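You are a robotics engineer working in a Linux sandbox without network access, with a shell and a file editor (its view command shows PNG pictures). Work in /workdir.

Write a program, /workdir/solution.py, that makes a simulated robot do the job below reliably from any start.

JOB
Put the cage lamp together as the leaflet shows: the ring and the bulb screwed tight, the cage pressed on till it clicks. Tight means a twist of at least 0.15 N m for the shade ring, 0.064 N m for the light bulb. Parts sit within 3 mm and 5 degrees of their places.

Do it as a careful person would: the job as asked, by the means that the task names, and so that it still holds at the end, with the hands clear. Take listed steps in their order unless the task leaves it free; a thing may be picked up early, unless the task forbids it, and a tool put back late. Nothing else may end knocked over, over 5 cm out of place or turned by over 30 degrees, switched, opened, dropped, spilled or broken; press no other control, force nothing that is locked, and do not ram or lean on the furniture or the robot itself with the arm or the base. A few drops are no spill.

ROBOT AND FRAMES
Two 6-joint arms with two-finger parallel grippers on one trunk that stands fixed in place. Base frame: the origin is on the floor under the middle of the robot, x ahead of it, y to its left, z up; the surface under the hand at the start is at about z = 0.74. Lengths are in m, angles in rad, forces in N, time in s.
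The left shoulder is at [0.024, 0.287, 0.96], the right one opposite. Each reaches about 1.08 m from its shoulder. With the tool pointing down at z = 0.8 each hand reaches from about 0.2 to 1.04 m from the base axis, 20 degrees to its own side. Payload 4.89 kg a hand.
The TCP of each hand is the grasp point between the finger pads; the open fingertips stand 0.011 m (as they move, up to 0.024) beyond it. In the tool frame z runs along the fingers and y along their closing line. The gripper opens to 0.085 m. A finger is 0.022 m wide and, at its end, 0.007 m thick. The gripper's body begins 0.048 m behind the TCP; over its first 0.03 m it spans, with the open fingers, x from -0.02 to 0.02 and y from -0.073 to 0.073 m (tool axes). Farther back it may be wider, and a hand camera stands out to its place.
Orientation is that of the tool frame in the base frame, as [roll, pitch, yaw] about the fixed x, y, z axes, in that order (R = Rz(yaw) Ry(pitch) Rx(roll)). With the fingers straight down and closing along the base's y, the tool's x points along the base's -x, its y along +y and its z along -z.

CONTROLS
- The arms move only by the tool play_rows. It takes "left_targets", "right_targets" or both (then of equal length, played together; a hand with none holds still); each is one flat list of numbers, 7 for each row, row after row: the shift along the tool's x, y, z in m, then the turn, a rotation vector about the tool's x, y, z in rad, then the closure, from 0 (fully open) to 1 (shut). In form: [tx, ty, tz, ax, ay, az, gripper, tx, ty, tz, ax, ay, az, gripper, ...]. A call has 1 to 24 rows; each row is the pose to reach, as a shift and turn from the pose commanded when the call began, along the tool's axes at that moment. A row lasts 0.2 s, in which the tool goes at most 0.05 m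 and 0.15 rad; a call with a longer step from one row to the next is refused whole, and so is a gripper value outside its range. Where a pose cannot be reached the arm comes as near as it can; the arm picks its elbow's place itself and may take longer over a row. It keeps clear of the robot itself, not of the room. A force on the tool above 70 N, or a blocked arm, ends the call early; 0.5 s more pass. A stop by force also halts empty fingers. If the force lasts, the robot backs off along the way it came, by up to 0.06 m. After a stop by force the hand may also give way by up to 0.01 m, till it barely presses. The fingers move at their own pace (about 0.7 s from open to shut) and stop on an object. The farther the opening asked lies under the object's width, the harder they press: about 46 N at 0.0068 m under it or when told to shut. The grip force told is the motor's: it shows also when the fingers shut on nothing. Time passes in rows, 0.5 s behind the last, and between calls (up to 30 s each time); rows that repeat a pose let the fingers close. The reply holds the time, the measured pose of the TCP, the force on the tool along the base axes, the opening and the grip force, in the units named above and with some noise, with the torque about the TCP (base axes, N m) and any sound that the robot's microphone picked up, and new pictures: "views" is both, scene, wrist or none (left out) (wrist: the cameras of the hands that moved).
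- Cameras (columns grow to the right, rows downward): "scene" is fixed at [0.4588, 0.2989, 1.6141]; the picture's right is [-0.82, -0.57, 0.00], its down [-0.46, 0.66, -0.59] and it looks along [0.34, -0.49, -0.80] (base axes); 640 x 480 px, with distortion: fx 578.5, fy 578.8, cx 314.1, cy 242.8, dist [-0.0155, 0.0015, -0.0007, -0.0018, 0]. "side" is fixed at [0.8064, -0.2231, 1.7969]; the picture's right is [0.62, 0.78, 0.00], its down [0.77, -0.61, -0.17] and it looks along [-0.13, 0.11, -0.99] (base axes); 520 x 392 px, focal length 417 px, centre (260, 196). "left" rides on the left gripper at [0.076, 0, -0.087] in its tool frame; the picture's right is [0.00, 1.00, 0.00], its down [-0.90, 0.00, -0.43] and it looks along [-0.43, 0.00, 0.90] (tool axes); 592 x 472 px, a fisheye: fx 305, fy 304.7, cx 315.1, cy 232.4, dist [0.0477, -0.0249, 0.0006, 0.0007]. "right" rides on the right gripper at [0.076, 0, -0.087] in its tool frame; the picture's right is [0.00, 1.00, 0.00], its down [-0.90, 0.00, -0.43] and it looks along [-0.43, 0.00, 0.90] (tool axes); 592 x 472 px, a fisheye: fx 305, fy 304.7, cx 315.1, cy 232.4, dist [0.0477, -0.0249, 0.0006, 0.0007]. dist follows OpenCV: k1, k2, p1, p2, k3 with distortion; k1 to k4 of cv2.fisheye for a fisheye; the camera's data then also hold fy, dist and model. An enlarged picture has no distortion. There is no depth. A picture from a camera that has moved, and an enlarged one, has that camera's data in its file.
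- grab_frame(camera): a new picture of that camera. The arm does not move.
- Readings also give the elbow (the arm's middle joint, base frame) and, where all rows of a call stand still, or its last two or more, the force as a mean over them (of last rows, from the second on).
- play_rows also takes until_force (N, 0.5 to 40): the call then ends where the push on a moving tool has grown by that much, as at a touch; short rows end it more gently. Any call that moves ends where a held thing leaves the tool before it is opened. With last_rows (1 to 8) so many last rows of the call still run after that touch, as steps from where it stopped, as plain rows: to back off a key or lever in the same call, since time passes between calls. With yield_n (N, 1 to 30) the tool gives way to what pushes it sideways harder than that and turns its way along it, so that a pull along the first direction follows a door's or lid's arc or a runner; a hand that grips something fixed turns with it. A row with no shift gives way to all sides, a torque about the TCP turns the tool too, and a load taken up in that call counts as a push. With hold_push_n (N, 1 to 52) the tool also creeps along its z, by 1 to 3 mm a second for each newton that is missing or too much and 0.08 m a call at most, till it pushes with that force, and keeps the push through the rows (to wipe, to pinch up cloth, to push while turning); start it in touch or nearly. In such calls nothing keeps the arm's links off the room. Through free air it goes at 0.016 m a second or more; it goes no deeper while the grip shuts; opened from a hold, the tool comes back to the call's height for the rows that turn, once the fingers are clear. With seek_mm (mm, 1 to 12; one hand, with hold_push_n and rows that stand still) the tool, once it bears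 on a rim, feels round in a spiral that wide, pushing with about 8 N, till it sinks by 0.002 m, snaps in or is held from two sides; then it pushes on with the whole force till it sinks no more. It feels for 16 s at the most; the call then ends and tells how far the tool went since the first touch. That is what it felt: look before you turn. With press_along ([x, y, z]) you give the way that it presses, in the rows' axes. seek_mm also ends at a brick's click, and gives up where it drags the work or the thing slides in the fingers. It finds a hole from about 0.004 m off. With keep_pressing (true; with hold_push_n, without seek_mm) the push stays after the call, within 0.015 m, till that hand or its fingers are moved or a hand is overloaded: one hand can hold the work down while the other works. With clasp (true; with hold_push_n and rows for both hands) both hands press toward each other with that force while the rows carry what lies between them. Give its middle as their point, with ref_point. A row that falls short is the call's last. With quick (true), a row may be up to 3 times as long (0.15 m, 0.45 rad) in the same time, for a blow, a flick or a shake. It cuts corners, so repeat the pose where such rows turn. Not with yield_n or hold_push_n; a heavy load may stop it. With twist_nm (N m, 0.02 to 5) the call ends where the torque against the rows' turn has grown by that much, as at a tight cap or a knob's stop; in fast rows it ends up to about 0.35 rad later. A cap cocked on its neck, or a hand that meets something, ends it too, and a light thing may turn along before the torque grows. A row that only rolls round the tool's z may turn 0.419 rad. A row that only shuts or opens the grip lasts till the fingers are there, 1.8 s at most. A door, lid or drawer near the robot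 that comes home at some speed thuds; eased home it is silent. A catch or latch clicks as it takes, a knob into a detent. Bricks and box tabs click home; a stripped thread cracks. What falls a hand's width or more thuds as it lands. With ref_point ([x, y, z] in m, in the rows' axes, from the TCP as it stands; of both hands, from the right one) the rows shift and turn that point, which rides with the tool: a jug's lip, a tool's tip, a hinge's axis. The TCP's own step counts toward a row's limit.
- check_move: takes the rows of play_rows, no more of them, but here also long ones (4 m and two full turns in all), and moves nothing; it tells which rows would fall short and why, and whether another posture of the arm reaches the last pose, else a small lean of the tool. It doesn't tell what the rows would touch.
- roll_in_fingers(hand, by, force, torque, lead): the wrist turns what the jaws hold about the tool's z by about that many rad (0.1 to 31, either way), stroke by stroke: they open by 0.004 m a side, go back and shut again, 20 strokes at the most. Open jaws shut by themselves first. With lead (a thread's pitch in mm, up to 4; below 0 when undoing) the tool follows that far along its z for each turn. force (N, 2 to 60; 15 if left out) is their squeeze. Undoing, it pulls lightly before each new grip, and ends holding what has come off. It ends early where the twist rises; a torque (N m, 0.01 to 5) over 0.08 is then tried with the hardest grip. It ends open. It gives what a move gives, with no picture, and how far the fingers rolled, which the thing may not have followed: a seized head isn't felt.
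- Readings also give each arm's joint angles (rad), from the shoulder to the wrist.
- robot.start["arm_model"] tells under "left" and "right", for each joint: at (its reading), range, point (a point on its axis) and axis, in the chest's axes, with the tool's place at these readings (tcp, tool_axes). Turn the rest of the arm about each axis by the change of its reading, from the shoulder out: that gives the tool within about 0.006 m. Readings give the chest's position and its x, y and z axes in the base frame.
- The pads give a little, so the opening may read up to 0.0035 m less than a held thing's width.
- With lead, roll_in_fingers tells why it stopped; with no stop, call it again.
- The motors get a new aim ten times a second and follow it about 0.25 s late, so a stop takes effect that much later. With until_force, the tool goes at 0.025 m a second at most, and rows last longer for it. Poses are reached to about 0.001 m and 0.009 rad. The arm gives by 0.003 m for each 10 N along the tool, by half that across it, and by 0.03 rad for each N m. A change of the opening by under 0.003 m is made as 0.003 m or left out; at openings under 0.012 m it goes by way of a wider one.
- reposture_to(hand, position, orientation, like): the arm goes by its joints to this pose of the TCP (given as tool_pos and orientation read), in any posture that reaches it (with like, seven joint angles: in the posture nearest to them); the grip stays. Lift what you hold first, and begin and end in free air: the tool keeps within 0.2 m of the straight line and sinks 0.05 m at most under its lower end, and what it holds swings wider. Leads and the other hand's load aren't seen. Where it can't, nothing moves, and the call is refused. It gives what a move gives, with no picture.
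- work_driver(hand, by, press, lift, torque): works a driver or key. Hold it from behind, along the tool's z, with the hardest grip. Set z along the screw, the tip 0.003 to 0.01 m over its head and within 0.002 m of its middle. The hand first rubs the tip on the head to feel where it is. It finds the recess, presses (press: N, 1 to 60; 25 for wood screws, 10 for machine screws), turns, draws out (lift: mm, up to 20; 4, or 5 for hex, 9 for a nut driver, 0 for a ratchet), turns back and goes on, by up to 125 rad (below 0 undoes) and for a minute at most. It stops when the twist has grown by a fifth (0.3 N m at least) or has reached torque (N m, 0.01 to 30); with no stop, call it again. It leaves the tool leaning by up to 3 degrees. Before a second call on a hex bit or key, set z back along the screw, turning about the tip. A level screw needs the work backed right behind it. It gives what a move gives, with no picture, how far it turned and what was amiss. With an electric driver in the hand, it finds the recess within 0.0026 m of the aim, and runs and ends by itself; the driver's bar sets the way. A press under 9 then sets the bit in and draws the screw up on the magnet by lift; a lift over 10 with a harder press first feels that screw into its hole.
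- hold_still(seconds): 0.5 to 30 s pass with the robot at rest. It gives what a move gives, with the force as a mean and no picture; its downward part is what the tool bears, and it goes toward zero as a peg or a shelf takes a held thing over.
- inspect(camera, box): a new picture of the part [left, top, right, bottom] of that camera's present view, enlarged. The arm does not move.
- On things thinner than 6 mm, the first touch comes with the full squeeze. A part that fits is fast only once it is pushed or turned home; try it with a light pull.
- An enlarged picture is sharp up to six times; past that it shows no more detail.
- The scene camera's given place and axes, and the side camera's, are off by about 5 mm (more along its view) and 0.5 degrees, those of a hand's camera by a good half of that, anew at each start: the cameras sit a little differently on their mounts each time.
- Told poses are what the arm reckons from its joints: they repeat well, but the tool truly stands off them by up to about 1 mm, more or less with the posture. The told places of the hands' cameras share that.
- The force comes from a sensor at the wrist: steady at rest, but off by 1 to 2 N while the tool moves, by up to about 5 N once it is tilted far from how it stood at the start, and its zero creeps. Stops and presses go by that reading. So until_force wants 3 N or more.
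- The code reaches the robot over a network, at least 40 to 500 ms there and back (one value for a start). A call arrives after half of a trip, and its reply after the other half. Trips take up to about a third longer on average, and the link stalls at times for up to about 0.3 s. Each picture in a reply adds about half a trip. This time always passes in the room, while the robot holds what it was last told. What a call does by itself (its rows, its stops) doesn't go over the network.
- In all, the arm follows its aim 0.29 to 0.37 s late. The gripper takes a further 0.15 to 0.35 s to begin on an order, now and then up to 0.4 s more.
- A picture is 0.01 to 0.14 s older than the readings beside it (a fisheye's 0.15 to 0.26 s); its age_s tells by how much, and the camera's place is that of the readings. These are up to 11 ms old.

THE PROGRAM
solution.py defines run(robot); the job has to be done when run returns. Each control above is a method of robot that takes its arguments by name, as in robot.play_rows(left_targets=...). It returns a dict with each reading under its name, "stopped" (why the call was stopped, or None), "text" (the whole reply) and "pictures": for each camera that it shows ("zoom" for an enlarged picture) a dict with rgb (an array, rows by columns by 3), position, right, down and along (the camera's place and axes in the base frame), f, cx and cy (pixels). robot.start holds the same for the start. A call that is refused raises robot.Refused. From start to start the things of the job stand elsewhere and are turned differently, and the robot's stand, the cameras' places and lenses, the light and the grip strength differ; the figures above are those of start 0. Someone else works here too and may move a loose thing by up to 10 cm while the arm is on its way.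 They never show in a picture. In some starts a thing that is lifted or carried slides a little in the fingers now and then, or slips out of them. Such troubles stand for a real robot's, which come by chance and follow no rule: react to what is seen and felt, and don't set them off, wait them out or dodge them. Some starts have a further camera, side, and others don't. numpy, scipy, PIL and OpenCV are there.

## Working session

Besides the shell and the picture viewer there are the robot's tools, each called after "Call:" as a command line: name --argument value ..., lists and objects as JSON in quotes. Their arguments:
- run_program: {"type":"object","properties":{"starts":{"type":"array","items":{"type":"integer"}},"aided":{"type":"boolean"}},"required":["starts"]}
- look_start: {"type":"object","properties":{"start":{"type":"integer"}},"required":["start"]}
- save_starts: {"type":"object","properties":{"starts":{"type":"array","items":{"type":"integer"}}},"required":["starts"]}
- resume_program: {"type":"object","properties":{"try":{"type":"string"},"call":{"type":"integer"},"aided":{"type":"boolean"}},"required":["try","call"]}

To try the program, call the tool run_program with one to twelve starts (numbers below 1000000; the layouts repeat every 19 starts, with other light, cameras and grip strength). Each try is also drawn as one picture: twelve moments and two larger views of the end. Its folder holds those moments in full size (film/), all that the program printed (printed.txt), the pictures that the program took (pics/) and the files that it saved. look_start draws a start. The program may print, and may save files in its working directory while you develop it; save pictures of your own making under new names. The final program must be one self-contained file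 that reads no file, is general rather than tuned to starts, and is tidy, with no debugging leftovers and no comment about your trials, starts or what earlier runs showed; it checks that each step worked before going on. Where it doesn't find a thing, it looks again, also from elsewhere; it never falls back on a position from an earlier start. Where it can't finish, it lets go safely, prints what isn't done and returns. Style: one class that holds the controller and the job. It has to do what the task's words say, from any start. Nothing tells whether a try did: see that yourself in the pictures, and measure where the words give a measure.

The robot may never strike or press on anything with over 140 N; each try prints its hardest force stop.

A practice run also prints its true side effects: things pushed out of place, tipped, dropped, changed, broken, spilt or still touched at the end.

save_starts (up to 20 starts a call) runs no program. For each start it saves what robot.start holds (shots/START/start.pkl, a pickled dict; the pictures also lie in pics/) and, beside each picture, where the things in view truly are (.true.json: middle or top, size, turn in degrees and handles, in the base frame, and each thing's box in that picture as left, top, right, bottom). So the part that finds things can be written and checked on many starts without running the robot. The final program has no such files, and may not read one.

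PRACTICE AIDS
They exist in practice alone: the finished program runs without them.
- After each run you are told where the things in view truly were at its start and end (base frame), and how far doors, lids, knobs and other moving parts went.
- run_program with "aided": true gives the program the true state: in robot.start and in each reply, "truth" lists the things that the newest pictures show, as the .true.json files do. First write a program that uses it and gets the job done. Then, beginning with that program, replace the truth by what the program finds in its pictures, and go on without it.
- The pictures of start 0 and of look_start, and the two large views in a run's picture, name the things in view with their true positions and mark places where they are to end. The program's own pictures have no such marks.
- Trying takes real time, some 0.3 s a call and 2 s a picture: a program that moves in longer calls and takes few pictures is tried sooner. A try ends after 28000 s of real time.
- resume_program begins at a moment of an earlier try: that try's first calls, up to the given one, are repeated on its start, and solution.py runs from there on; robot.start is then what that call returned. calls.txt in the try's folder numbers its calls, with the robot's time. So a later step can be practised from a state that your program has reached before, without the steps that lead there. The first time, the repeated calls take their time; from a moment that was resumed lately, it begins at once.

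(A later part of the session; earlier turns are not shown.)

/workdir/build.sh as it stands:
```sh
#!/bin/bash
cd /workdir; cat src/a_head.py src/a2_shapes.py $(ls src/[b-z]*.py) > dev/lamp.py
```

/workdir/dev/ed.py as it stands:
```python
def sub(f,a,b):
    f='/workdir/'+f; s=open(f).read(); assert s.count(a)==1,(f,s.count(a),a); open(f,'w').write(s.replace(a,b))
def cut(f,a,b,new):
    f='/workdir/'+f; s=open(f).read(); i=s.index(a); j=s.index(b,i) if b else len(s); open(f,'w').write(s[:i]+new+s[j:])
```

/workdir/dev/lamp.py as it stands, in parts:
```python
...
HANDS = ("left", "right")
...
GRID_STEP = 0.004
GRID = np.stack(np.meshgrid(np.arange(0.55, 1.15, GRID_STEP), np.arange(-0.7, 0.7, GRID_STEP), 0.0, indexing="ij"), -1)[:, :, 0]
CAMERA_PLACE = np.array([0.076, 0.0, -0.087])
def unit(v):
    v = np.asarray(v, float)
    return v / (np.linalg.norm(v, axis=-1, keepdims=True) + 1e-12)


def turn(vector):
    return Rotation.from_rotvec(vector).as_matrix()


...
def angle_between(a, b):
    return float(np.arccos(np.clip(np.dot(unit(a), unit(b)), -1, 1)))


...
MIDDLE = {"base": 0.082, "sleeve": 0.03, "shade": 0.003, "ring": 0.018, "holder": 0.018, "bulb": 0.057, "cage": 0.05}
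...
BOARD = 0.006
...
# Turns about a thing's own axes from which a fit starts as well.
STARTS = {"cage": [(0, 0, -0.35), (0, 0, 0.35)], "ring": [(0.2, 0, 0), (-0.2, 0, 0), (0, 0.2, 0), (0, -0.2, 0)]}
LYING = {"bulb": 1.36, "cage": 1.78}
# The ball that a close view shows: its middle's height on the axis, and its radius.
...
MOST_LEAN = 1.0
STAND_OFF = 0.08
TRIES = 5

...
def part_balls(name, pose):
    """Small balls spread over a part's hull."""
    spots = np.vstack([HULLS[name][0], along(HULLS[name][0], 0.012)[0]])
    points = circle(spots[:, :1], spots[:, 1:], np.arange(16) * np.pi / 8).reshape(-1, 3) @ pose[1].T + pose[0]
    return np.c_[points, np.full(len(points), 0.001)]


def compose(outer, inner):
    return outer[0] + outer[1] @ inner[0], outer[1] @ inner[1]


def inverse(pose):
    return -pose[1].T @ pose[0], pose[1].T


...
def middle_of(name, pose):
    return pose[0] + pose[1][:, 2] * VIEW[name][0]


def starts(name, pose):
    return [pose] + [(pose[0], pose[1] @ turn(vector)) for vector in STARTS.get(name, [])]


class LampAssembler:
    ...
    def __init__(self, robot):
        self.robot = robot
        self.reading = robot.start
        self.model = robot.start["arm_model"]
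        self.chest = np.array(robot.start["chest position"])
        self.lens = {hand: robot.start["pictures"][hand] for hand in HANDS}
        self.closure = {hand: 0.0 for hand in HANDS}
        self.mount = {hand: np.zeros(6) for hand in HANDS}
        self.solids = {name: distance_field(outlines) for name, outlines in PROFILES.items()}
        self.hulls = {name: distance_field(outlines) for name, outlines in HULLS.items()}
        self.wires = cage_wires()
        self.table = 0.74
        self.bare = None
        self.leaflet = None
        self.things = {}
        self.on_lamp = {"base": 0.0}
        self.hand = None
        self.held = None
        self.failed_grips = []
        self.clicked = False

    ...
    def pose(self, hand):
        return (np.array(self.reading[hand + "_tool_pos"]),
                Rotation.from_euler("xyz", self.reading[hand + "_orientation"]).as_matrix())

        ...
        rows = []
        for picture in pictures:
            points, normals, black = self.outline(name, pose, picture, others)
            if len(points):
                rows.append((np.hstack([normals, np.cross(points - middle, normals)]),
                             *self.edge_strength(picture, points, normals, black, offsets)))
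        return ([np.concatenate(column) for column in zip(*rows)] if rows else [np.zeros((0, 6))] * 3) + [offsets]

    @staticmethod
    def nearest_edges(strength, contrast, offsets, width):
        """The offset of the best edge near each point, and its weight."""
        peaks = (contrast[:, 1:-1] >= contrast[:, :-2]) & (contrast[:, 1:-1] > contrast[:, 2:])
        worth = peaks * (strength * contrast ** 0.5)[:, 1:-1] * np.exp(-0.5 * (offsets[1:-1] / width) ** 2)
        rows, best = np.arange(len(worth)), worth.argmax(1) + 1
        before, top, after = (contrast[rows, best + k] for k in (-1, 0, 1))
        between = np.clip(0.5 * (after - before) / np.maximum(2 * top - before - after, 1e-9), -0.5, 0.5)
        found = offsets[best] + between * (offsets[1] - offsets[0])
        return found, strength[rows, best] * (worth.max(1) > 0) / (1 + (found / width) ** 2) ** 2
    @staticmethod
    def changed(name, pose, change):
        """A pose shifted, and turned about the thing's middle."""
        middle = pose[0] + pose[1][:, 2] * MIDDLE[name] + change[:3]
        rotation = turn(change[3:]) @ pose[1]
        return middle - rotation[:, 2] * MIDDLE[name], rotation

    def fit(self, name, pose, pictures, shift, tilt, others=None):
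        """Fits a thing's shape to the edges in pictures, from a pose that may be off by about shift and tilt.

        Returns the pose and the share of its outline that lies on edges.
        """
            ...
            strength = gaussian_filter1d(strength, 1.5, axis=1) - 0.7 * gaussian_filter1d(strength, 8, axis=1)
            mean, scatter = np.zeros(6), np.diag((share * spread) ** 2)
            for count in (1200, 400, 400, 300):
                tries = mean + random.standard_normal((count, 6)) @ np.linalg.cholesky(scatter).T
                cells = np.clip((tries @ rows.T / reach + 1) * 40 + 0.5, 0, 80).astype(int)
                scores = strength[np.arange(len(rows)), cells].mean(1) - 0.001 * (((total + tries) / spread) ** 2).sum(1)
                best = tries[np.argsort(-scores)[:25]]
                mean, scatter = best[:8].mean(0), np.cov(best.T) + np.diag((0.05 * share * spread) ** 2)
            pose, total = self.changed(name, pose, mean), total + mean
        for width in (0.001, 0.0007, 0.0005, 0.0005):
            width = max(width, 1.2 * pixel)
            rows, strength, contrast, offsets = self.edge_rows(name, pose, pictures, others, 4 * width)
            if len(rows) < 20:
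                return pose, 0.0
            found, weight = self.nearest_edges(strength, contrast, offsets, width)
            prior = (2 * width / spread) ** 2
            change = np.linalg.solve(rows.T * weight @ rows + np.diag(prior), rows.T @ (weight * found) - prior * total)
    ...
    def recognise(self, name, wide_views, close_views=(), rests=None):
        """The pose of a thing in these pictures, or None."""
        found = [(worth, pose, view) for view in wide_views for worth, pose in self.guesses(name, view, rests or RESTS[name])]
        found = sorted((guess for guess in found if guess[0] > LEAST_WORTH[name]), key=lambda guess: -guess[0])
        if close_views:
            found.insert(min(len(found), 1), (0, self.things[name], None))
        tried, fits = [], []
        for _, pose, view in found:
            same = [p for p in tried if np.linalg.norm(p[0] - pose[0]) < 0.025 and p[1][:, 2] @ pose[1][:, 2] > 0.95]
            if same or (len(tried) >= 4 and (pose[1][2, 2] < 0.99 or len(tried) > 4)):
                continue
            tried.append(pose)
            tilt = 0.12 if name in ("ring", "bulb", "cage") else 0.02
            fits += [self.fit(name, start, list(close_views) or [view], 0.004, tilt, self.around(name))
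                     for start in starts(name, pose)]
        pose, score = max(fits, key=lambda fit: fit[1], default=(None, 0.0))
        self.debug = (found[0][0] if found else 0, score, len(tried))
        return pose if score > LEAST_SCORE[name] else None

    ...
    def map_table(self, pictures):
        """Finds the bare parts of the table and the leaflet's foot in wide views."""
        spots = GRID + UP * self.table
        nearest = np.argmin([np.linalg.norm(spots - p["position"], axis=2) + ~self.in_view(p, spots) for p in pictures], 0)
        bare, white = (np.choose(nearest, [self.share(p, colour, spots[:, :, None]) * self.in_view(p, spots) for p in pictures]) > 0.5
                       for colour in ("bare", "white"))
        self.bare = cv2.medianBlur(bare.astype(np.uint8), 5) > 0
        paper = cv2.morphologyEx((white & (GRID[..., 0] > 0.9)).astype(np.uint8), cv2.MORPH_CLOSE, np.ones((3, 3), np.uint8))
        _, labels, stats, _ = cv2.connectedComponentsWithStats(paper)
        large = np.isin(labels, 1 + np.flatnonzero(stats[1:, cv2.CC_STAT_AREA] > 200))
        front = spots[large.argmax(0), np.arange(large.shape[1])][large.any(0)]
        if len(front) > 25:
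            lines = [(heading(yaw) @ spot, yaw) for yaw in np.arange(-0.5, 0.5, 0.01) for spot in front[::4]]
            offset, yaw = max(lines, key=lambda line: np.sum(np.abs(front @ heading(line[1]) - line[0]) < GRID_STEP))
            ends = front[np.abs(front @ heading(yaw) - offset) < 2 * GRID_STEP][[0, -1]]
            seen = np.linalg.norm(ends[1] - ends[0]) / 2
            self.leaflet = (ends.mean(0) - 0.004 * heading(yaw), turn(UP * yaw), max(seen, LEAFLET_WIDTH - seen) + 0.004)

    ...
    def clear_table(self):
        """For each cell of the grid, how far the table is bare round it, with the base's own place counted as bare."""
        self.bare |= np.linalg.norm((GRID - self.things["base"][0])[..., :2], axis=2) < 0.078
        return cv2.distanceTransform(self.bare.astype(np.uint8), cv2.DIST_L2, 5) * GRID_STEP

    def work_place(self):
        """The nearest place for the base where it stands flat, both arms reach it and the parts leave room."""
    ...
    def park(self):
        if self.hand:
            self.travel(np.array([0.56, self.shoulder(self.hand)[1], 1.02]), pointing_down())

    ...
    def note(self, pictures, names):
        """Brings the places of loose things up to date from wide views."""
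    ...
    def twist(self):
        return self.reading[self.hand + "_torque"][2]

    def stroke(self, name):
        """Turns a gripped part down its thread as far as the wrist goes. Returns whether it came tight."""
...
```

```bash
cd /workdir; cat src/e_plan.py src/f_look.py
```

```text
    # ------------------------------------------------------------ planning

    def room(self, balls, places, tools, skip=()):
        """With balls carried to each pose: their gap to the nearest thing, and their height over the boards."""
        points = places[..., None, :] + balls[:, :3] @ np.swapaxes(tools, -1, -2)
        gap = self.leaflet_distance(points)
        for name, pose in self.things.items():
            if name not in skip:
                gap = np.minimum(gap, self.distance(self.hulls[name], pose, points))
        return (gap - balls[:, 3]).min(-1), (points[..., 2] - balls[:, 3]).min(-1) - self.table - BOARD

    def reaches(self, hand, place, tool, spare=0.1):
        """Whether the arm reaches a pose with its wrist and forearm clear of everything."""
        joints = self.solve(hand, place, tool, spare)
        if joints is None:
            return False
        elbow, first, second = self.forward(hand, joints)[3][3:6]
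        balls = np.c_[np.vstack([np.linspace(elbow, first, 6), second]), np.full(7, 0.065)]
        return min(self.room(balls, np.zeros(3), np.eye(3))) > 0.01

    def held_pose(self):
        return compose(self.pose(self.hand), self.held["pose"])

    def travel(self, place, tool):
        """Takes the working hand to a pose over whatever stands between, no higher than it has to."""
        hand = self.hand
        start = self.pose(hand)[0]
        balls = hand_balls(self.reading[hand + "_width"])
        if self.held:
            balls = np.vstack([balls, part_balls(self.held["name"], self.held["pose"])])
        tools = self.swing(hand, place, tool)
        line = np.linspace(start, place, len(tools))
        for height in np.arange(line[:, 2].min(), 1.15, 0.01):
            line[:, 2] = np.maximum(np.linspace(max(start[2], height), max(place[2], height), len(tools)), height)
            if np.min(self.room(balls, line, tools)) > 0.012:
                break
        legs = [(line[0], tools[0])] * int(line[0, 2] > start[2] + 0.002) + [(line[-1], tool)] * int(line[-1, 2] > place[2] + 0.002)
        for at, to in legs + [(place, tool)]:
            if self.move(hand, at, to)["stopped"]:
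                break
        at, now = self.pose(hand)
        if np.linalg.norm(at - place) > 0.005 or not np.allclose(now, tool, atol=0.05):
            raise RuntimeError(f"the {hand} hand didn't get where it was sent")

    def grips(self, name, pose):
        """All grips on a part that keep clear of other things, the best first."""
        found = []
        for (radius, height), width, leans, backs, extra in GRIPS[name]:
            rolls = np.arange(0, 2 * np.pi - 0.01, np.pi / 24)
            roll, lean, side, back = (v.ravel() for v in np.meshgrid(rolls, leans, (-1, 1), backs))
            z = -circle(np.sin(lean), np.cos(lean), roll)
            y = circle(side, 0.0, roll + np.pi / 2)
            tools = pose[1] @ np.stack([np.cross(y, z), y, z], -1)
            places = pose[0] + (circle(radius, height, roll + np.pi / 2) - back[:, None] * z) @ pose[1].T
            tilt = np.arccos(np.clip(-tools[:, 2, 2], -1, 1))
            direct = (lean < MOST_LEAN) & (tools @ unit(CAMERA_PLACE) @ pose[1][:, 2] < 0.85)
            cost = extra + 30 * back + 0.01 * tools[:, 0, 0] + tilt ** 2 + np.where(direct, lean ** 2, 3 + tilt ** 2)
            if name == "cage":
                cost += 0.4 + 0.4 * np.cos(6 * roll)
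            body = (part_balls(name, pose)[:, :3] - places[:, None]) @ tools
            fits = (tilt < 0.95) & ~np.any((body[..., 2] < -0.045) & (np.abs(body[..., 0]) < 0.023), 1)
            places, tools, cost, direct = (v[fits] for v in (places, tools, cost, direct))
            over = self.room(hand_balls(width), places, tools, self.things)[1]
            for slack in (0.018, 0.009):
                balls = hand_balls(width + slack)
                gap = np.min([self.room(balls, places - way * tools[:, :, 2], tools, [name])[0]
                              for way in (0, 0.02, STAND_OFF)], 0)
                low = np.minimum(over, self.room(balls, places, tools, self.things)[1])
                total = cost + 0.4 * (slack < 0.01) + 80 * np.maximum(0.008 - gap, 0)
                found += [dict(cost=total[k], place=places[k], tool=tools[k], width=width, opening=width + slack,
                               direct=direct[k]) for k in np.flatnonzero((gap > 0.002) & (low > 0.002))]
        return sorted(found, key=lambda grip: grip["cost"])

    def choose_grip(self, name, pose):
        """The best grip that a hand reaches and, unless it is only for turning the part round, can put on the lamp."""
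        hands = sorted(HANDS, key=lambda hand: np.linalg.norm(pose[0] - self.shoulder(hand)))
        grips = [grip for grip in self.grips(name, pose)
                 if not any(np.linalg.norm(grip["place"] - place) < 0.008 and angle_between(grip["tool"][:, 2], tool[:, 2]) < 0.2
                            and abs(grip["tool"][:, 1] @ tool[:, 1]) > 0.97 for place, tool in self.failed_grips)]
        for hand in hands:
            for grip in grips:
                place, tool = grip["place"], grip["tool"]
                if self.reaches(hand, place, tool) and self.solve(hand, place - STAND_OFF * tool[:, 2], tool, 0.05) is not None \
                        and self.solve(hand, place + 0.04 * UP, tool, 0.05) is not None:
                    if name != "base" and grip["direct"]:
                        if self.turn_on_lamp(hand, name, compose(inverse((place, tool)), pose), grip["width"]) is None:
                            continue
                    return dict(grip, hand=hand)
        return None

    def turn_on_lamp(self, hand, name, held, width):
        """How to turn a held part about the upright so that the hand can put it on the lamp; None if no way does."""
        foot = self.things["base"][0]
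        turns = turn(UP * np.arange(0, 2 * np.pi, np.pi / 12)[:, None])
        tools = turns @ held[1].T
        places = foot + UP * LOOSE[name] - tools @ held[0]
        balls = hand_balls(width + 0.014)
        gap = np.min([self.room(balls, places - way * tools[:, :, 2], tools, self.on_lamp)[0] for way in (0, 0.05)], 0)
        gap = np.minimum(gap, self.room(balls, places, tools)[0] + 0.01)
        out = self.outward(hand, foot)
        now = self.pose(hand)[1]
        cost = (places - 0.24 * tools[:, :, 2] - foot) @ out * 8 + 40 * np.maximum(0.02 - gap, 0) - 0.1 * (tools * now).sum((1, 2))
        for k in np.argsort(cost):
            top = places[k] + UP * (HOVER[name][0] - LOOSE[name] + 0.015)
            if gap[k] > 0.005 and self.reaches(hand, places[k], tools[k], 0.25) and self.reaches(hand, top, tools[k], 0.15):
                return turns[k]
        return None

    def clear_table(self):
        """For each cell of the grid, how far the table is bare round it, with the base's own place counted as bare."""
        self.bare |= np.linalg.norm((GRID - self.things["base"][0])[..., :2], axis=2) < 0.078
        return cv2.distanceTransform(self.bare.astype(np.uint8), cv2.DIST_L2, 5) * GRID_STEP

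    def work_place(self):
        """The nearest place for the base where it stands flat, both arms reach it and the parts leave room."""
        spots = GRID + UP * self.table
        cost = np.linalg.norm(spots - self.things["base"][0], axis=2) + 200 * np.maximum(0.074 - self.clear_table(), 0)
        cost += 50 * np.maximum(0.72 - spots[..., 0], 0) + 20 * np.maximum(0.16 - self.leaflet_distance(spots), 0)
        for hand in HANDS:
            cost += 10 * np.maximum(np.linalg.norm((spots - self.shoulder(hand))[..., :2], axis=2) - 0.82, 0)
        for name in self.things.keys() - self.on_lamp.keys():
            gap = self.distance(self.hulls[name], self.things[name], spots + 0.03 * UP)
            cost += 4 * np.maximum((0.1 if name in ("sleeve", "shade") else 0.16) - gap, 0)
        return spots.reshape(-1, 3)[cost.argmin()]

    def resting_pose(self):
        """A pose on the table for the held part, from which it can be taken again for the lamp."""
        hand, name = self.hand, self.held["name"]
        foot, rotation = self.held_pose()
        lying = rotation[2, 2] < 0.8 or name == "bulb"
        spots = GRID[::5, ::5].reshape(-1, 3) + UP * self.table
        cost = np.linalg.norm(spots - foot, axis=1) + 2 * np.maximum(0.06 - self.clear_table()[::5, ::5].ravel(), 0)
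        cost += 3 * np.maximum(np.linalg.norm((spots - self.shoulder(hand))[:, :2], axis=1) - 0.78, 0)
        cost += 3 * np.maximum(np.abs(spots[:, 1]) - 0.38, 0) + 10 * np.maximum(0.72 - spots[:, 0], 0)
        gap = self.room(np.array([[0, 0, 0.03, 0.0]]), spots, np.eye(3))[0]
        cost += 3 * np.maximum(0.1 - gap, 0)
        for k in np.argsort(cost)[:40]:
            for yaw in (2.2, -2.2, 2.6, -2.6, 1.7, -1.7) if lying else (0,):
                way = turn(UP * yaw) @ self.outward(hand, spots[k])
                axis = way * np.sin(LYING[name]) + UP * np.cos(LYING[name]) if lying else UP
                level = turn_between(unit(rotation[:, 2] * [1, 1, 0]), way) @ rotation if lying else rotation
                pose = (spots[k] - axis * MIDDLE[name], turn_between(level[:, 2], axis) @ level)
                pose = (pose[0] + UP * (self.table + BOARD - part_balls(name, pose)[:, 2].min()), pose[1])
                place, tool = compose(pose, inverse(self.held["pose"]))
                balls = np.vstack([hand_balls(self.held["width"] + 0.014), part_balls(name, self.held["pose"])])
                if self.room(balls, place, tool)[0] > 0.012 and self.reaches(hand, place, tool) \
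                        and self.reaches(hand, place - STAND_OFF * tool[:, 2], tool):
                    grip = self.choose_grip(name, pose)
                    if grip and grip["direct"]:
                        return pose
        raise RuntimeError(f"there is no room to put the {name} down")

    # ------------------------------------------------------------- looking

    def use(self, hand):
        """Makes a hand the working one, once the other is out of the way."""
        if self.hand not in (hand, None):
            self.park()
        self.hand = hand

    def park(self):
        if self.hand:
            self.travel(np.array([0.56, self.shoulder(self.hand)[1], 1.02]), pointing_down())

    def look_at(self, middle, yaw, distance=0.24):
        """Brings the working hand's camera over a point, leaning the tool as far as reach and room demand."""
        out = self.outward(self.hand, middle)
        for lean in np.arange(0, 0.9, 0.1):
            tool = turn(np.cross(out, UP) * lean) @ axes(-UP, -turn(UP * yaw) @ out)
            place = middle - tool @ (CAMERA_PLACE + distance * unit([-0.25, 0, 1]))
            if self.room(hand_balls(FULL_OPENING), place, tool)[0] > 0.02 and self.reaches(self.hand, place, tool, 0.15):
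                return self.travel(place, tool)
        raise RuntimeError("a thing lies out of reach")

    def note(self, pictures, names):
        """Brings the places of loose things up to date from wide views."""
        for name in names:
            pose = self.recognise(name, pictures)
            if pose is not None:
                self.things[name] = pose
        if "bulb" in names and "bulb" in self.things and self.things["bulb"][1][2, 2] > 0.9:
            self.things["holder"] = (self.things["bulb"][0], np.eye(3))

    def loose(self):
        return [name for name in PROFILES if name not in self.on_lamp and not (self.held and name == self.held["name"])]

    def survey(self):
        """Looks over the table until the lamp and all loose parts are found."""
        wanted = {"base", *self.loose()} - {"holder"}
        for name in self.loose():
            self.things.pop(name, None)
        found_lamp = False
        for x, y, z, lean, yaw in SURVEY_VIEWS:
            pictures = []
            for hand, side in zip(HANDS, (1, -1)):
                self.hand = hand
                self.set_opening(hand, FULL_OPENING)
                self.travel(np.array([x, side * y, z]), turn([0, -lean, 0]) @ pointing_down(-side * yaw))
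                pictures.append(self.wide_view(hand))
                if y < 0.25:
                    self.park()
            if self.bare is None:
                self.map_table(pictures)
            found_lamp = found_lamp or self.find_lamp(pictures)
            self.note(pictures, [name for name in self.loose() if name not in self.things])
            if found_lamp and wanted <= self.things.keys():
                break
        for self.hand in HANDS:
            self.park()
        self.hand = None
        if not found_lamp:
            raise RuntimeError("the base isn't in sight")

    def set_lamp(self, foot):
        for name, height in self.on_lamp.items():
            rotation = self.things[name][1] if name in self.things else np.eye(3)
            self.things[name] = (foot + UP * height, upright(rotation))

    def find_lamp(self, pictures):
        """Finds the lamp, as far as it is built, in wide views."""
        name = "shade" if "shade" in self.on_lamp else "base"
        known, self.things = self.things, {other: pose for other, pose in self.things.items() if other not in self.on_lamp}
        pose = self.recognise(name, pictures, rests=[(0, SEAT[name] + MARKS[name][0])])
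        self.things = known
        if pose is not None:
            self.set_lamp(np.r_[pose[0][:2], self.table])
        return pose is not None

    def view_of(self, name, pose):
        return self.close_view(self.hand, middle_of(name, pose), VIEW[name][1])

    def locate(self, name):
        """Finds a loose thing exactly, from close by, and notes anew where the others round it lie."""
        for _ in range(3):
            if name not in self.things:
                break
            key = middle_of(name, self.things[name])
            self.use(min(HANDS, key=lambda hand: np.linalg.norm(key - self.shoulder(hand))))
            self.set_opening(self.hand, FULL_OPENING)
            wide, close = [], []
            for yaw in (-0.8, 0.8) if name in ("ring", "bulb", "cage") else (0,):
                self.look_at(key, yaw)
                wide.append(self.wide_view(self.hand))
                close.append(self.view_of(name, self.things[name]))
            pose = self.recognise(name, wide, close)
            if pose is not None and np.linalg.norm(middle_of(name, pose) - key) < 0.02:
                self.things[name] = pose
                self.note(wide, [other for other in self.things.keys() - {name, "holder", *self.on_lamp}
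                                 if np.linalg.norm(self.things[other][0] - key) < 0.25])
                return pose
            self.things.pop(name)
            self.note(wide, [name])
        raise RuntimeError(f"the {name} isn't in sight")

    def refit(self, name, pose, shift, tilt):
        """Fits a thing anew in a close view from where the hand is, with a wider search if it fits badly."""
        views, others = [self.view_of(name, pose)], self.around(name)
        best, score = self.fit(name, pose, views, shift, tilt, others)
        for start in starts(name, pose):
            if score < LEAST_SCORE[name] + 0.15:
                other, worth = self.fit(name, start, views, 0.006, 0.15, others)
                if worth > score + 0.04:
                    best, score = other, worth
        if score < LEAST_SCORE[name]:
            raise RuntimeError(f"the {name} is no longer where it was")
        return best

    def sight_lamp(self):
        """Finds the lamp's axis exactly, by the socket or, once that is covered, by the ring."""
        name = "ring" if "bulb" in self.on_lamp else "base"
        pose = self.things[name]
        picture = self.close_view(self.hand, self.things["base"][0] + UP * 0.075, 0.04)
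        for _ in range(2):
            pose, score = self.fit(name, pose, [picture], [0.003, 0.003, 0.001], 0.002, self.around(name))
            self.set_lamp(pose[0] - UP * self.on_lamp[name])
        if score < 0.27:
            raise RuntimeError("the lamp is no longer where it was")
        return self.things["base"][0]

    def sight_held(self):
        """Finds how the held part sits in the fingers."""
        pose = self.refit(self.held["name"], self.held_pose(), 0.003, 0.06)
        self.held["pose"] = compose(inverse(self.pose(self.hand)), pose)

    def calibrate_camera(self, hand):
        """Looks at the socket from all round to learn how a hand's camera sits."""
        self.use(hand)
        self.set_opening(hand, FULL_OPENING)
        top = self.things["base"][0] + UP * SOCKET_TOP
        out = self.outward(hand, top)
        pictures = []
        for yaw, height, lean, way in CALIBRATION_VIEWS:
            tool = turn(np.cross(turn(UP * way) @ out, UP) * lean) @ axes(-UP, -turn(UP * yaw) @ out)
            self.travel(top - height * tool[:, 2], tool)
            pictures.append(self.close_view(hand, top, 0.035))
        mount, base, miss = self.calibrate(hand, pictures, self.things["base"])
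        if miss > 0.001:
            raise RuntimeError(f"the {hand} camera's views of the socket don't agree")
        self.mount[hand], self.table = mount, base[0][2]
        self.set_lamp(base[0])
```

```bash
cd /workdir; cat src/g_job.py; cat dev/tracer.py
```

```text
    # ------------------------------------------------------------ handling

    def take_hold(self, name, place, tool, width):
        """Goes in on a part from the stand-off, shuts the fingers and checks what they hold."""
        hand = self.hand
        self.move(hand, place - np.dot(place - self.pose(hand)[0], tool[:, 2]) * tool[:, 2], tool)
        if self.move(hand, place, tool, step=0.005, until_force=6)["stopped"]:
            raise RuntimeError(f"the fingers met something on their way to the {name}")
        self.move(hand, place, tool)
        self.set_opening(hand, 0.0)
        self.move(hand, settle=2)
        found = self.reading[hand + "_width"]
        if not width - (0.009 if name == "cage" else 0.003) < found < width + 0.003:
            raise RuntimeError(f"the fingers didn't find the {name}")
        return found

    def let_go(self):
        """Opens the fingers a little and draws the hand back along its axis."""
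        hand, self.held = self.hand, None
        self.set_opening(hand, min(self.reading[hand + "_width"] + 0.014, FULL_OPENING))
        self.shift(hand, -STAND_OFF * self.pose(hand)[1][:, 2], step=0.02)

    def pick(self, name, pose):
        """Picks a loose thing up. Returns whether the grip is fit for putting it on the lamp."""
        grip = self.choose_grip(name, pose)
        if grip is None:
            raise RuntimeError(f"no grip reaches the {name}")
        self.use(grip["hand"])
        self.set_opening(self.hand, grip["opening"])
        place, tool, seen = grip["place"], grip["tool"], pose
        self.travel(place - STAND_OFF * tool[:, 2], tool)
        for away in (STAND_OFF, STAND_OFF / 2):
            self.move(self.hand, place - away * tool[:, 2], tool, step=0.005, until_force=6)
            seen = self.refit(name, seen, 0.002, 0.02)
            if np.linalg.norm(seen[0] - pose[0]) > 0.008 or angle_between(seen[1][:, 2], pose[1][:, 2]) > 0.12:
                raise RuntimeError(f"the {name} has moved")
            place = compose(seen, compose(inverse(pose), (grip["place"], tool)))[0]
        self.failed_grips.append((place, tool))
        width = self.take_hold(name, place, tool, grip["width"])
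        self.failed_grips.clear()
        self.held = dict(name=name, width=width, pose=compose(inverse(self.pose(self.hand)), seen), origin=seen)
        del self.things[name]
        self.shift(self.hand, UP * (0.01 if name == "base" else 0.03), step=0.01)
        self.sight_held()
        return grip["direct"]

    def put_down(self, pose):
        """Sets the held thing on the table by touch."""
        name = self.held["name"]
        place, tool = compose(pose, inverse(self.held["pose"]))
        if name == "base":
            self.move(self.hand, place + UP * 0.01, tool, step=0.015)
        else:
            self.travel(place + UP * 0.02, tool)
        if not self.move(self.hand, place - UP * 0.025, tool, step=0.002, until_force=4)["stopped"]:
            raise RuntimeError(f"the {name} found no support")
        self.things[name] = self.held_pose()
        self.let_go()

    def line_up(self, height, rotation):
        """Brings the held part over the lamp's axis, upright and at this height."""
        for _ in range(4):
            self.sight_held()
            pose = (self.sight_lamp() + UP * height, rotation)
            foot, now = self.held_pose()
            place, tool = compose((pose[0], upright(now)), inverse(self.held["pose"]))
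            self.move(self.hand, place, tool, step=0.01)
            if np.linalg.norm((foot - pose[0])[:2]) < 0.001 and angle_between(now[:, 2], UP) < 0.025:
                break

    def insert(self):
        """Carries the held part to the lamp and lowers it into its place."""
        hand, name = self.hand, self.held["name"]
        rotation = self.turn_on_lamp(hand, name, self.held["pose"], self.held["width"])
        if rotation is None:
            raise RuntimeError(f"the {name} can't be put on in this grip")
        self.travel(*compose((self.things["base"][0] + UP * HOVER[name][0], rotation), inverse(self.held["pose"])))
        for height in HOVER[name][:-1]:
            self.line_up(height, rotation)
        for _ in range(3):
            above = self.held_pose()[0][2] - self.things["base"][0][2]
            if self.shift(hand, UP * (HOVER[name][-1] - above), step=0.005, until_force=6)["stopped"]:
                break
            self.line_up(HOVER[name][-1], rotation)
            self.shift(hand, UP * (ENTRY[name] + 0.005 - HOVER[name][-1]), step=0.01)
            self.shift(hand, UP * (LOOSE[name] - 0.006 - ENTRY[name] - 0.005), step=0.002, until_force=5)
            above = self.held_pose()[0][2] - self.things["base"][0][2]
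            if above < LOOSE[name] + 0.004:
                self.things[name], self.on_lamp[name] = self.held_pose(), above
                self.set_lamp(self.things["base"][0])
                return self.let_go()
        raise RuntimeError(f"the {name} doesn't go onto the lamp")

    def check_seat(self, name):
        """Looks whether a part sits straight on the lamp; if it doesn't, it counts as loose again."""
        foot = self.things["base"][0]
        self.on_lamp.pop(name, None)
        pose = self.things[name] = self.refit(name, self.things[name], [0.001, 0.001, 0.003], 0.03)
        off = pose[0] - foot
        if np.linalg.norm(off[:2]) > 0.004 or off[2] > LOOSE[name] + 0.004 or angle_between(pose[1][:, 2], UP) > 0.09:
            raise RuntimeError(f"the {name} sits askew")
        self.on_lamp[name] = off[2] if name in TWIST else LOOSE[name]
        self.set_lamp(foot)

    def over_lamp(self, height, opening):
        """Brings the hand upright over the lamp, and finds the lamp's axis."""
        self.use(self.hand or "right")
        foot = self.things["base"][0]
        self.set_opening(self.hand, opening)
        self.travel(foot + UP * (height + 0.05), axes(-UP, -self.outward(self.hand, foot)))
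        return self.sight_lamp()

    def twist(self):
        return self.reading[self.hand + "_torque"][2]

    def stroke(self, name):
        """Turns a gripped part down its thread as far as the wrist goes. Returns whether it came tight."""
        hand, zero = self.hand, self.zero
        while self.joints(hand)[6] < 2.4:
            if self.roll(hand, 2.5 - self.joints(hand)[6], 0.1, hold_push_n=8, twist_nm=0.06)["stopped"]:
                for _ in range(20):
                    self.roll(hand, 0.02, 0.02, hold_push_n=12)
                    if self.twist() - zero > TWIST[name]:
                        return True
                    if self.twist() - zero < 0.03:
                        break
        return False

    # ------------------------------------------------------------- the job

    def place_base(self):
        """Stands the base where both hands can work on it."""
        foot = self.locate("base")[0]
        if np.linalg.norm((self.work_place() - foot)[:2]) > 0.015:
            spot = self.work_place()
            self.pick("base", self.things["base"])
            self.put_down((spot, upright(self.held_pose()[1])))
            self.set_lamp(np.r_[self.things["base"][0][:2], self.table])

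    def put_on(self, name):
        """Puts a loose part on the lamp, turning it round on the table first if it lies the wrong way."""
        if name in self.on_lamp:
            return
        for _ in range(3):
            if self.pick(name, self.locate(name)):
                break
            self.put_down(self.resting_pose())
        else:
            raise RuntimeError(f"the {name} still lies the wrong way round")
        self.insert()
        self.check_seat(name)

    def screw(self, name):
        """Screws a part down, stroke by stroke, until it is tight."""
        self.put_on(name)
        (_, height), width = GRIPS[name][0][:2]
        height += 0.002
        foot = self.over_lamp(self.on_lamp[name] + height, width + 0.014)
        self.check_seat(name)
        hand = self.hand
        for _ in range(9):
            self.roll(hand, -2.8 - self.joints(hand)[6], 0.4)
            place, tool = foot + UP * (self.on_lamp[name] + height), axes(-UP, self.pose(hand)[1][:, 0])
            self.move(hand, np.r_[place[:2], self.pose(hand)[0][2]], tool)
            self.zero = self.twist()
            self.take_hold(name, place, tool, width)
            self.move(hand, settle=4, hold_push_n=8)
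            start = self.pose(hand)[0][2]
            tight = self.stroke(name)
            self.on_lamp[name] += self.pose(hand)[0][2] - start
            self.set_lamp(foot)
            if tight:
                break
            self.set_opening(hand, width + 0.012)
        self.let_go()
        self.check_seat(name)
        if not tight or self.on_lamp[name] > SEAT[name] + 0.003:
            raise RuntimeError(f"the {name} doesn't screw home")

    def press_cage(self):
        """Presses on the cage's knob with the shut fingertips, harder and harder, until it clicks."""
        self.put_on("cage")
        foot = self.over_lamp(LOOSE["cage"] + CAGE_TOP, FULL_OPENING)
        self.check_seat("cage")
        hand = self.hand
        place = foot + UP * (LOOSE["cage"] + CAGE_TOP + fingertip(0.0))
        self.set_opening(hand, 0.0)
        self.move(hand, place + UP * 0.012)
        if not self.move(hand, place - UP * 0.008, step=0.002, until_force=4)["stopped"]:
            raise RuntimeError("the fingers didn't find the cage's knob")
        for force in (15, 25, 35, 45, 52):
            self.move(hand, settle=8, hold_push_n=force)
            if self.clicked:
                break
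        self.shift(hand, UP * STAND_OFF, step=0.02)
        if not self.clicked:
            raise RuntimeError("the cage doesn't click")

    def free_hand(self):
        """Puts back what the working hand holds, and draws it clear."""
        if self.held:
            self.shift(self.hand, UP * (0.0 if self.held["name"] == "base" else 0.03), step=0.01)
            self.put_down(self.held["origin"])
        elif self.hand:
            self.let_go()

    def attempt(self, step, *arguments):
        """Does a step; after a mishap it frees the hand, looks the table over and tries again."""
        for tried in range(TRIES):
            try:
                if tried:
                    self.free_hand()
                if tried or not self.things:
                    self.survey()
                step(*arguments)
                return True
            except (RuntimeError, self.robot.Refused) as trouble:
                print(f"Trouble: {trouble}.")
        return False

    def assemble(self):
        steps = [("standing the base within reach", self.place_base),
                 ("setting up the right camera", self.calibrate_camera, "right"),
                 ("setting up the left camera", self.calibrate_camera, "left"),
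                 ("putting on the sleeve", self.put_on, "sleeve"),
                 ("putting on the shade", self.put_on, "shade"),
                 ("screwing on the ring", self.screw, "ring"),
                 ("screwing in the bulb", self.screw, "bulb"),
                 ("pressing on the cage", self.press_cage)]
        while steps and self.attempt(*steps[0][1:]):
            steps.pop(0)
        for leave in ([self.free_hand] if steps else []) + [self.park]:
            try:
                leave()
            except (RuntimeError, self.robot.Refused) as trouble:
                print(f"Trouble: {trouble}.")
        print("Not done: " + ", ".join(step[0] for step in steps) + "." if steps else "The lamp is put together.")


def run(robot):
    LampAssembler(robot).assemble()
import time,pickle,functools
from lamp import *
np.set_printoptions(precision=4,suppress=True,linewidth=200)
TN={'base':('lamp base',0.041),'sleeve':('brass sleeve',0.015),'shade':('enamel shade',0.018),'ring':('shade ring',0.009),'bulb':('light bulb',0.04),'cage':('wire cage',0.0545)}
class T(LampAssembler):
    truth={}; depth=0; last_score=0; fits=[]
    def log(s,*a):
        with open('trace.txt','a') as f: print('%6.1f'%s.reading['clock'],'#%d'%s.calls,' '*s.depth,*a,file=f)
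    calls=0
    def call(s,c,**a):
        r=super().call(c,**a); s.calls+=1
        for t in r.get('truth') or []: s.truth[t['name']]=t
        extra=[l for l in r['text'].split('\n') if not l.startswith(('left_','right_','chest','clock','truth','picture')) and 'joints allow' not in l and l.strip()]
        h=s.hand or 'left'
        if (r.get('stopped') or any('heard' in e for e in extra)) and h+'_tool_pos' in r: s.log('  stop:',[e[:110] for e in extra],r[h+'_tool_pos'],r[h+'_contact_force'],r[h+'_torque'][2],r[h+'_width'],r.get('heard'))
        return r
    def dump(s,tag,x):
        def strip(o):
            if isinstance(o,dict): return {k:strip(v) for k,v in o.items() if k not in('smooth','colours')}
            if isinstance(o,(list,tuple)): return type(o)(strip(v) for v in o)
            return o
        pickle.dump((strip(x),{k:v for k,v in s.__dict__.items() if k in('things','on_lamp','hand','held','table','leaflet','bare','mount','closure','first_place')},{k:v for k,v in s.reading.items() if k!='pictures'},dict(s.truth)),open('%04d_%s.pkl'%(s.reading['clock'],tag),'wb'))
    def twist(s):
        t=super().twist(); s.log(' twist',t,'j7 %.2f'%s.joints(s.hand)[6],'z',s.pose(s.hand)[0][2],s.reading[s.hand+'_contact_force']); return t
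    def err(s,name,pose):
        if name not in TN or TN[name][0] not in s.truth: return ''
        t=s.truth[TN[name][0]]; return 'err %s tilt %.1f/%d'%(np.round(1000*(pose[0]+pose[1][:,2]*TN[name][1]-t['centre']),1),np.degrees(angle_between(pose[1][:,2],UP)),t['tilt'])
    def fit(s,name,pose,pictures,shift,tilt,others=None):
        r=super().fit(name,pose,pictures,shift,tilt,others); s.last_score=r[1]; s.last_pics=pictures; return r
    def refit(s,name,pose,*a):
        try: r=super().refit(name,pose,*a)
        except RuntimeError: s.log(' refit',name,'FAILED %.2f'%s.last_score); s.dump('refit_fail',(name,pose,a,s.last_pics)); raise
        s.log(' refit',name,'%.2f'%s.last_score,'d',np.round(1000*(r[0]-pose[0]),1),'%.1f'%np.degrees(angle_between(r[1][:,2],pose[1][:,2])),s.err(name,r)); return r
    def sight_lamp(s):
        b=s.things['base'][0]
        try: return super().sight_lamp()
        finally: s.log(' lamp %.2f'%s.last_score,'d',np.round(1000*(s.things['base'][0]-b),1),s.err('base',s.things['base']))
    def recognise(s,name,*a,**k):
        r=super().recognise(name,*a,**k)
        if (r is None and name!='holder' and s.depth<3 or len(a)>1 and name in('bulb','cage','ring')): s.dump('rec_'+name+('_fail' if r is None else ''),(name,a,k))
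        s.log(' recognise',name,'%.2f/%.2f/%d'%s.debug,None if r is None else (np.round(r[0],3),s.err(name,r))); return r
    def choose_grip(s,name,pose):
        t=time.time(); g=super().choose_grip(name,pose)
        s.log(' grip',name,g and (g['hand'],'cost %.2f'%g['cost'],'direct',bool(g['direct']),'w',g['width'],round(g['opening'],3),'z',np.round(g['tool'][:,2],2),'x',np.round(g['tool'][:,0],2),'lean %.2f'%angle_between(-g['tool'][:,2],pose[1][:,2])),'%.1fs'%(time.time()-t)); return g
    def take_hold(s,*a):
        try: return super().take_hold(*a)
        finally: s.log(' hold',s.reading[s.hand+'_width'],s.reading[s.hand+'_contact_force'])
    def calibrate(s,*a):
        r=super().calibrate(*a); s.log(' calib',r[0],r[1][0],r[2]); return r
def wrap(n):
    def f(s,*a,**k):
        s.log(n,*[x for x in a if isinstance(x,str)]); s.depth+=1
        try: return getattr(LampAssembler,n)(s,*a,**k)
        except Exception as e: s.log('!!',n,e); raise
        finally: s.depth-=1
    setattr(T,n,f)
for n in 'survey place_base calibrate_camera put_on pick put_down insert screw press_cage free_hand check_hold check_seat locate'.split():
    if hasattr(LampAssembler,n): wrap(n)
```

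```bash
cd /workdir; cat dev/ed.py dev/tr.sh dev/load.py last.sh; cat /tmp/b.py; ls runs | tail -30; ls dev
```

```text
def sub(f,a,b):
    f='/workdir/'+f; s=open(f).read(); assert s.count(a)==1,(f,s.count(a),a); open(f,'w').write(s.replace(a,b))
def cut(f,a,b,new):
    f='/workdir/'+f; s=open(f).read(); i=s.index(a); j=s.index(b,i) if b else len(s); open(f,'w').write(s[:i]+new+s[j:])
#!/bin/bash
# context of the first errors of each try of a run
for d in /workdir/runs/$1_*; do if grep -q -E '!!|check_hold|heard: [^s]' $d/trace.txt; then echo "=== $d"; grep -v "0.00/0.00/0" $d/trace.txt | awk '{l[NR]=$0} /!!|check_hold|heard: [^s]/{ if(NR-last>3){for(i=NR-'${2:-4}';i<=NR;i++) print substr(l[i],1,200); print "--"; n++} last=NR; if(n>='${3:-2}') exit}'; fi; done
import sys,pickle,glob
sys.path.insert(0,'/workdir/dev')
from lamp import *
from fake import Fake
from viz import *
np.set_printoptions(precision=4,suppress=True,linewidth=200)
def load(f):
    x,st,rd,tr=pickle.load(open(f,'rb'))
    n=int(f.split('_start')[1].split('/')[0])
    import os
    d=LampAssembler(Fake(n if os.path.exists(f'/workdir/shots/{n}') else n%19)); d.__dict__.update(st); d.reading=rd
    return d,x,tr
#!/bin/bash
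P=$(ls -d runs/* | tail -1); echo $P; sed 's/\["[a-z]* joints allow[^"]*"/[/; s/the commanded pose now lies on the row.s line, as far along as the tool got//g' $P/printed.txt | cut -c1-${1:-330}
import sys,time; sys.path.insert(0,'/workdir/dev')
from load import *
for f in sorted(glob.glob('runs/017_start*/*_rec_cage.pkl')):
    d,(name,a,k),tr=load(f)
    pose=d.recognise(name,*a,**k); d.things['cage']=pose
    t=time.time(); g=d.choose_grip('cage',pose)
    print(f[5:],'tilt %.0f'%np.degrees(angle_between(pose[1][:,2],UP)),pose[0].round(3),pose[1][:,2].round(2),g and ('%.2f'%g['cost'],g['hand'],bool(g['direct']),g['width'],g['tool'][:,2].round(2),'lean %.2f'%angle_between(-g['tool'][:,2],pose[1][:,2])),'%.1f'%(time.time()-t))
017_start5
017_start6
017_start7
017_start8
017_start9
018_start14
018_start15
018_start16
018_start17
018_start18
018_start19
018_start21
018_start22
018_start23
018_start5
018_start6
018_start7
019_start14
019_start16
019_start20
019_start24
019_start25
019_start26
019_start27
019_start28
019_start29
019_start30
019_start31
019_start7
020_start29
__pycache__
core0.py
data.py
ed.py
fake.py
io_.py
lamp.py
lib.py
load.py
mounts.pkl
poses.pkl
rimmap.py
tr.sh
tracer.py
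viz.py
```

View /workdir/start0/pics/000_scene.png

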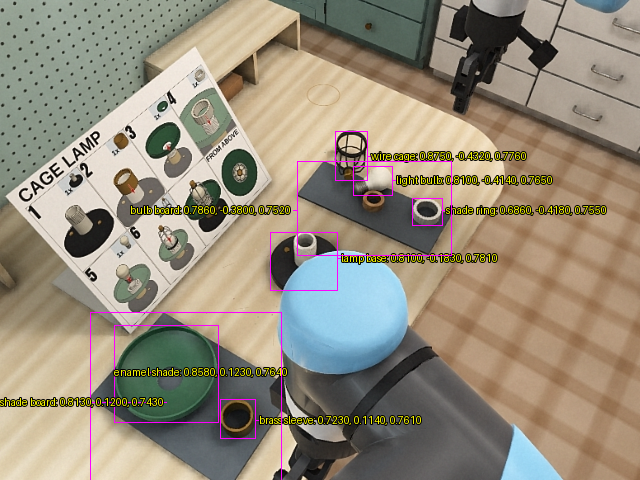

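```bash
cd /workdir; cp -r src /tmp/src_019; PYTHONPATH=dev python - <<'E'
from ed import *
# A
sub('src/a2_shapes.py','''STARTS = {"cage": [(0, 0, -0.35), (0, 0, 0.35)], "ring": [(0.2, 0, 0), (-0.2, 0, 0), (0, 0.2, 0), (0, -0.2, 0)]}
''','''TILTS = np.array([(1, 0, 0), (-1, 0, 0), (0, 1, 0), (0, -1, 0)])
STARTS = {"cage": [(0, 0, -0.35), (0, 0, 0.35)], "ring": 0.2 * TILTS, "bulb": 0.25 * TILTS}
''')
sub('src/a2_shapes.py','''def starts(name, pose):
    return [pose] + [(pose[0], pose[1] @ turn(vector)) for vector in STARTS.get(name, [])]
''','''def changed(name, pose, change):
    """A pose shifted, and turned about the thing's middle."""
    middle = pose[0] + pose[1][:, 2] * MIDDLE[name] + change[:3]
    rotation = turn(change[3:]) @ pose[1]
    return middle - rotation[:, 2] * MIDDLE[name], rotation


def starts(name, pose):
    return [pose] + [changed(name, pose, np.r_[0, 0, 0, pose[1] @ vector]) for vector in STARTS.get(name, [])]
''')
cut('src/c_fit.py','''    @staticmethod
    def changed(''','''    def fit(''','')
s=open('src/c_fit.py').read().replace('self.changed(','changed('); open('src/c_fit.py','w').write(s)
sub('src/e_plan.py','''            direct = (lean < MOST_LEAN) & (tools @ unit(CAMERA_PLACE) @ pose[1][:, 2] < 0.85)
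''','''            in_sight = tools @ unit(CAMERA_PLACE) @ pose[1][:, 2] < (0.45 if name == "bulb" else 0.85)
            direct = (lean < MOST_LEAN) & in_sight
''')
sub('src/g_job.py','''            if np.linalg.norm(seen[0] - pose[0]) > 0.008 or angle_between(seen[1][:, 2], pose[1][:, 2]) > 0.12:
                raise RuntimeError(f"the {name} has moved")
            place = compose(seen, compose(inverse(pose), (grip["place"], tool)))[0]
''','''            place = compose(seen, compose(inverse(pose), (grip["place"], tool)))[0]
            if np.linalg.norm(place - grip["place"]) > 0.008 or angle_between(seen[1][:, 2], pose[1][:, 2]) > 0.2:
                raise RuntimeError(f"the {name} has moved")
''')
# B
sub('src/e_plan.py','''        """With balls carried to each pose: their gap to the nearest thing, and their height over the boards."""''',
'''        """With balls carried to each pose: their gap to the nearest thing, and their height over table and boards."""''')
sub('src/e_plan.py','''        return (gap - balls[:, 3]).min(-1), (points[..., 2] - balls[:, 3]).min(-1) - self.table - BOARD
''','''        return (gap - balls[:, 3]).min(-1), (points[..., 2] - self.floor(points) - balls[:, 3]).min(-1)

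    def floor(self, points):
        """The height of the table, or of a board where one may lie, under points."""
        cells = np.clip(np.round((points - GRID[0, 0])[..., :2] / GRID_STEP).astype(int), 0, np.array(GRID.shape[:2]) - 1)
        return self.table + BOARD * (self.bare[cells[..., 0], cells[..., 1]] < 0.012)
''')
cut('src/e_plan.py','''    def clear_table(self):''','''    def work_place''','''    def note_bare(self, bare):
        """Keeps, for each cell of the grid, how far the table is bare round it."""
        self.bare = cv2.distanceTransform(bare.astype(np.uint8), cv2.DIST_L2, 5) * GRID_STEP

''')
sub('src/e_plan.py','200 * np.maximum(0.074 - self.clear_table(), 0)','200 * np.maximum(0.074 - self.bare, 0)')
sub('src/e_plan.py','self.clear_table()[::5, ::5]','self.bare[::5, ::5]')
sub('src/e_plan.py','''(self.table + BOARD - part_balls(name, pose)[:, 2].min())''','''(self.floor(spots[k]) - part_balls(name, pose)[:, 2].min())''')
sub('src/d_find.py','self.bare = cv2.medianBlur(bare.astype(np.uint8), 5) > 0','self.note_bare(cv2.medianBlur(bare.astype(np.uint8), 5))')
sub('src/b_motion.py','self.bare = None','self.bare = np.zeros(GRID.shape[:2])')
sub('src/f_look.py','if self.bare is None:','if not self.bare.any():')
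sub('src/g_job.py','''        if np.linalg.norm((self.work_place() - foot)[:2]) > 0.015:
            spot = self.work_place()
''','''        self.note_bare((self.bare > 0) | (np.linalg.norm((GRID - foot)[..., :2], axis=2) < 0.078))
        spot = self.work_place()
        if np.linalg.norm((spot - foot)[:2]) > 0.015:
''')
# D
sub('src/f_look.py','''            if pose is not None:
                self.things[name] = pose
        if "bulb" in names''','''            if pose is not None and np.linalg.norm(pose[0] - self.things.get(name, pose)[0]) < FARTHEST_MOVE:
                self.things[name] = pose
        if "bulb" in names''')
sub('src/a2_shapes.py','STAND_OFF = 0.08\n','FARTHEST_MOVE = 0.15\nSTAND_OFF = 0.08\n')
sub('src/f_look.py','''            self.things.pop(name)
            self.note(wide, [name])
        raise''','''            self.note(wide, [name])
            if np.linalg.norm(middle_of(name, self.things[name]) - key) < 0.005:
                self.doubted[name] = self.things.pop(name)
        raise''')
sub('src/f_look.py','''        for self.hand in HANDS:
            self.park()
        self.hand = None
''','''        self.things, self.doubted = {**self.doubted, **self.things}, {}
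        for self.hand in HANDS:
            self.park()
        self.hand = None
''')
sub('src/b_motion.py','''        self.on_lamp = {"base": 0.0}
''','''        self.doubted = {}
        self.on_lamp = {"base": 0.0}
''')
sub('src/d_find.py','''        tried, fits = [], []
''','''        tried, fits = [self.doubted[name]] if name in self.doubted else [], []
''')
# tidy
sub('src/g_job.py','''    def stroke(self, name):''','''    def stroke(self, name, zero):''')
sub('src/g_job.py','''        hand, zero = self.hand, self.zero
''','''        hand = self.hand
''')
sub('src/g_job.py','self.zero = self.twist()','zero = self.twist()')
sub('src/g_job.py','self.stroke(name)','self.stroke(name, zero)')
E
./build.sh; grep -n "clear_table\|doubted" dev/lamp.py; ls runs/019_start14 runs/019_start27 | head -80
```

```text
278:        self.doubted = {}
687:        tried, fits = [self.doubted[name]] if name in self.doubted else [], []
947:        self.things, self.doubted = {**self.doubted, **self.things}, {}
993:                self.doubted[name] = self.things.pop(name)
runs/019_start14:
0026_rec_sleeve_fail.pkl
0224_rec_ring.pkl
0416_rec_bulb.pkl
0458_rec_bulb.pkl
0498_rec_bulb.pkl
0565_rec_bulb.pkl
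0608_rec_bulb.pkl
0651_rec_bulb.pkl
0859_rec_cage.pkl
0912_rec_cage.pkl
calls.txt
film
film.png
pics
printed.txt
solution.py
trace.txt

runs/019_start27:
0026_rec_bulb_fail.pkl
0120_refit_fail.pkl
0247_rec_ring.pkl
0438_rec_bulb.pkl
0542_rec_bulb.pkl
0646_rec_bulb.pkl
0752_rec_bulb.pkl
0861_rec_bulb.pkl
0909_rec_bulb.pkl
1108_rec_cage.pkl
calls.txt
film
film.png
pics
printed.txt
solution.py
trace.txt
```

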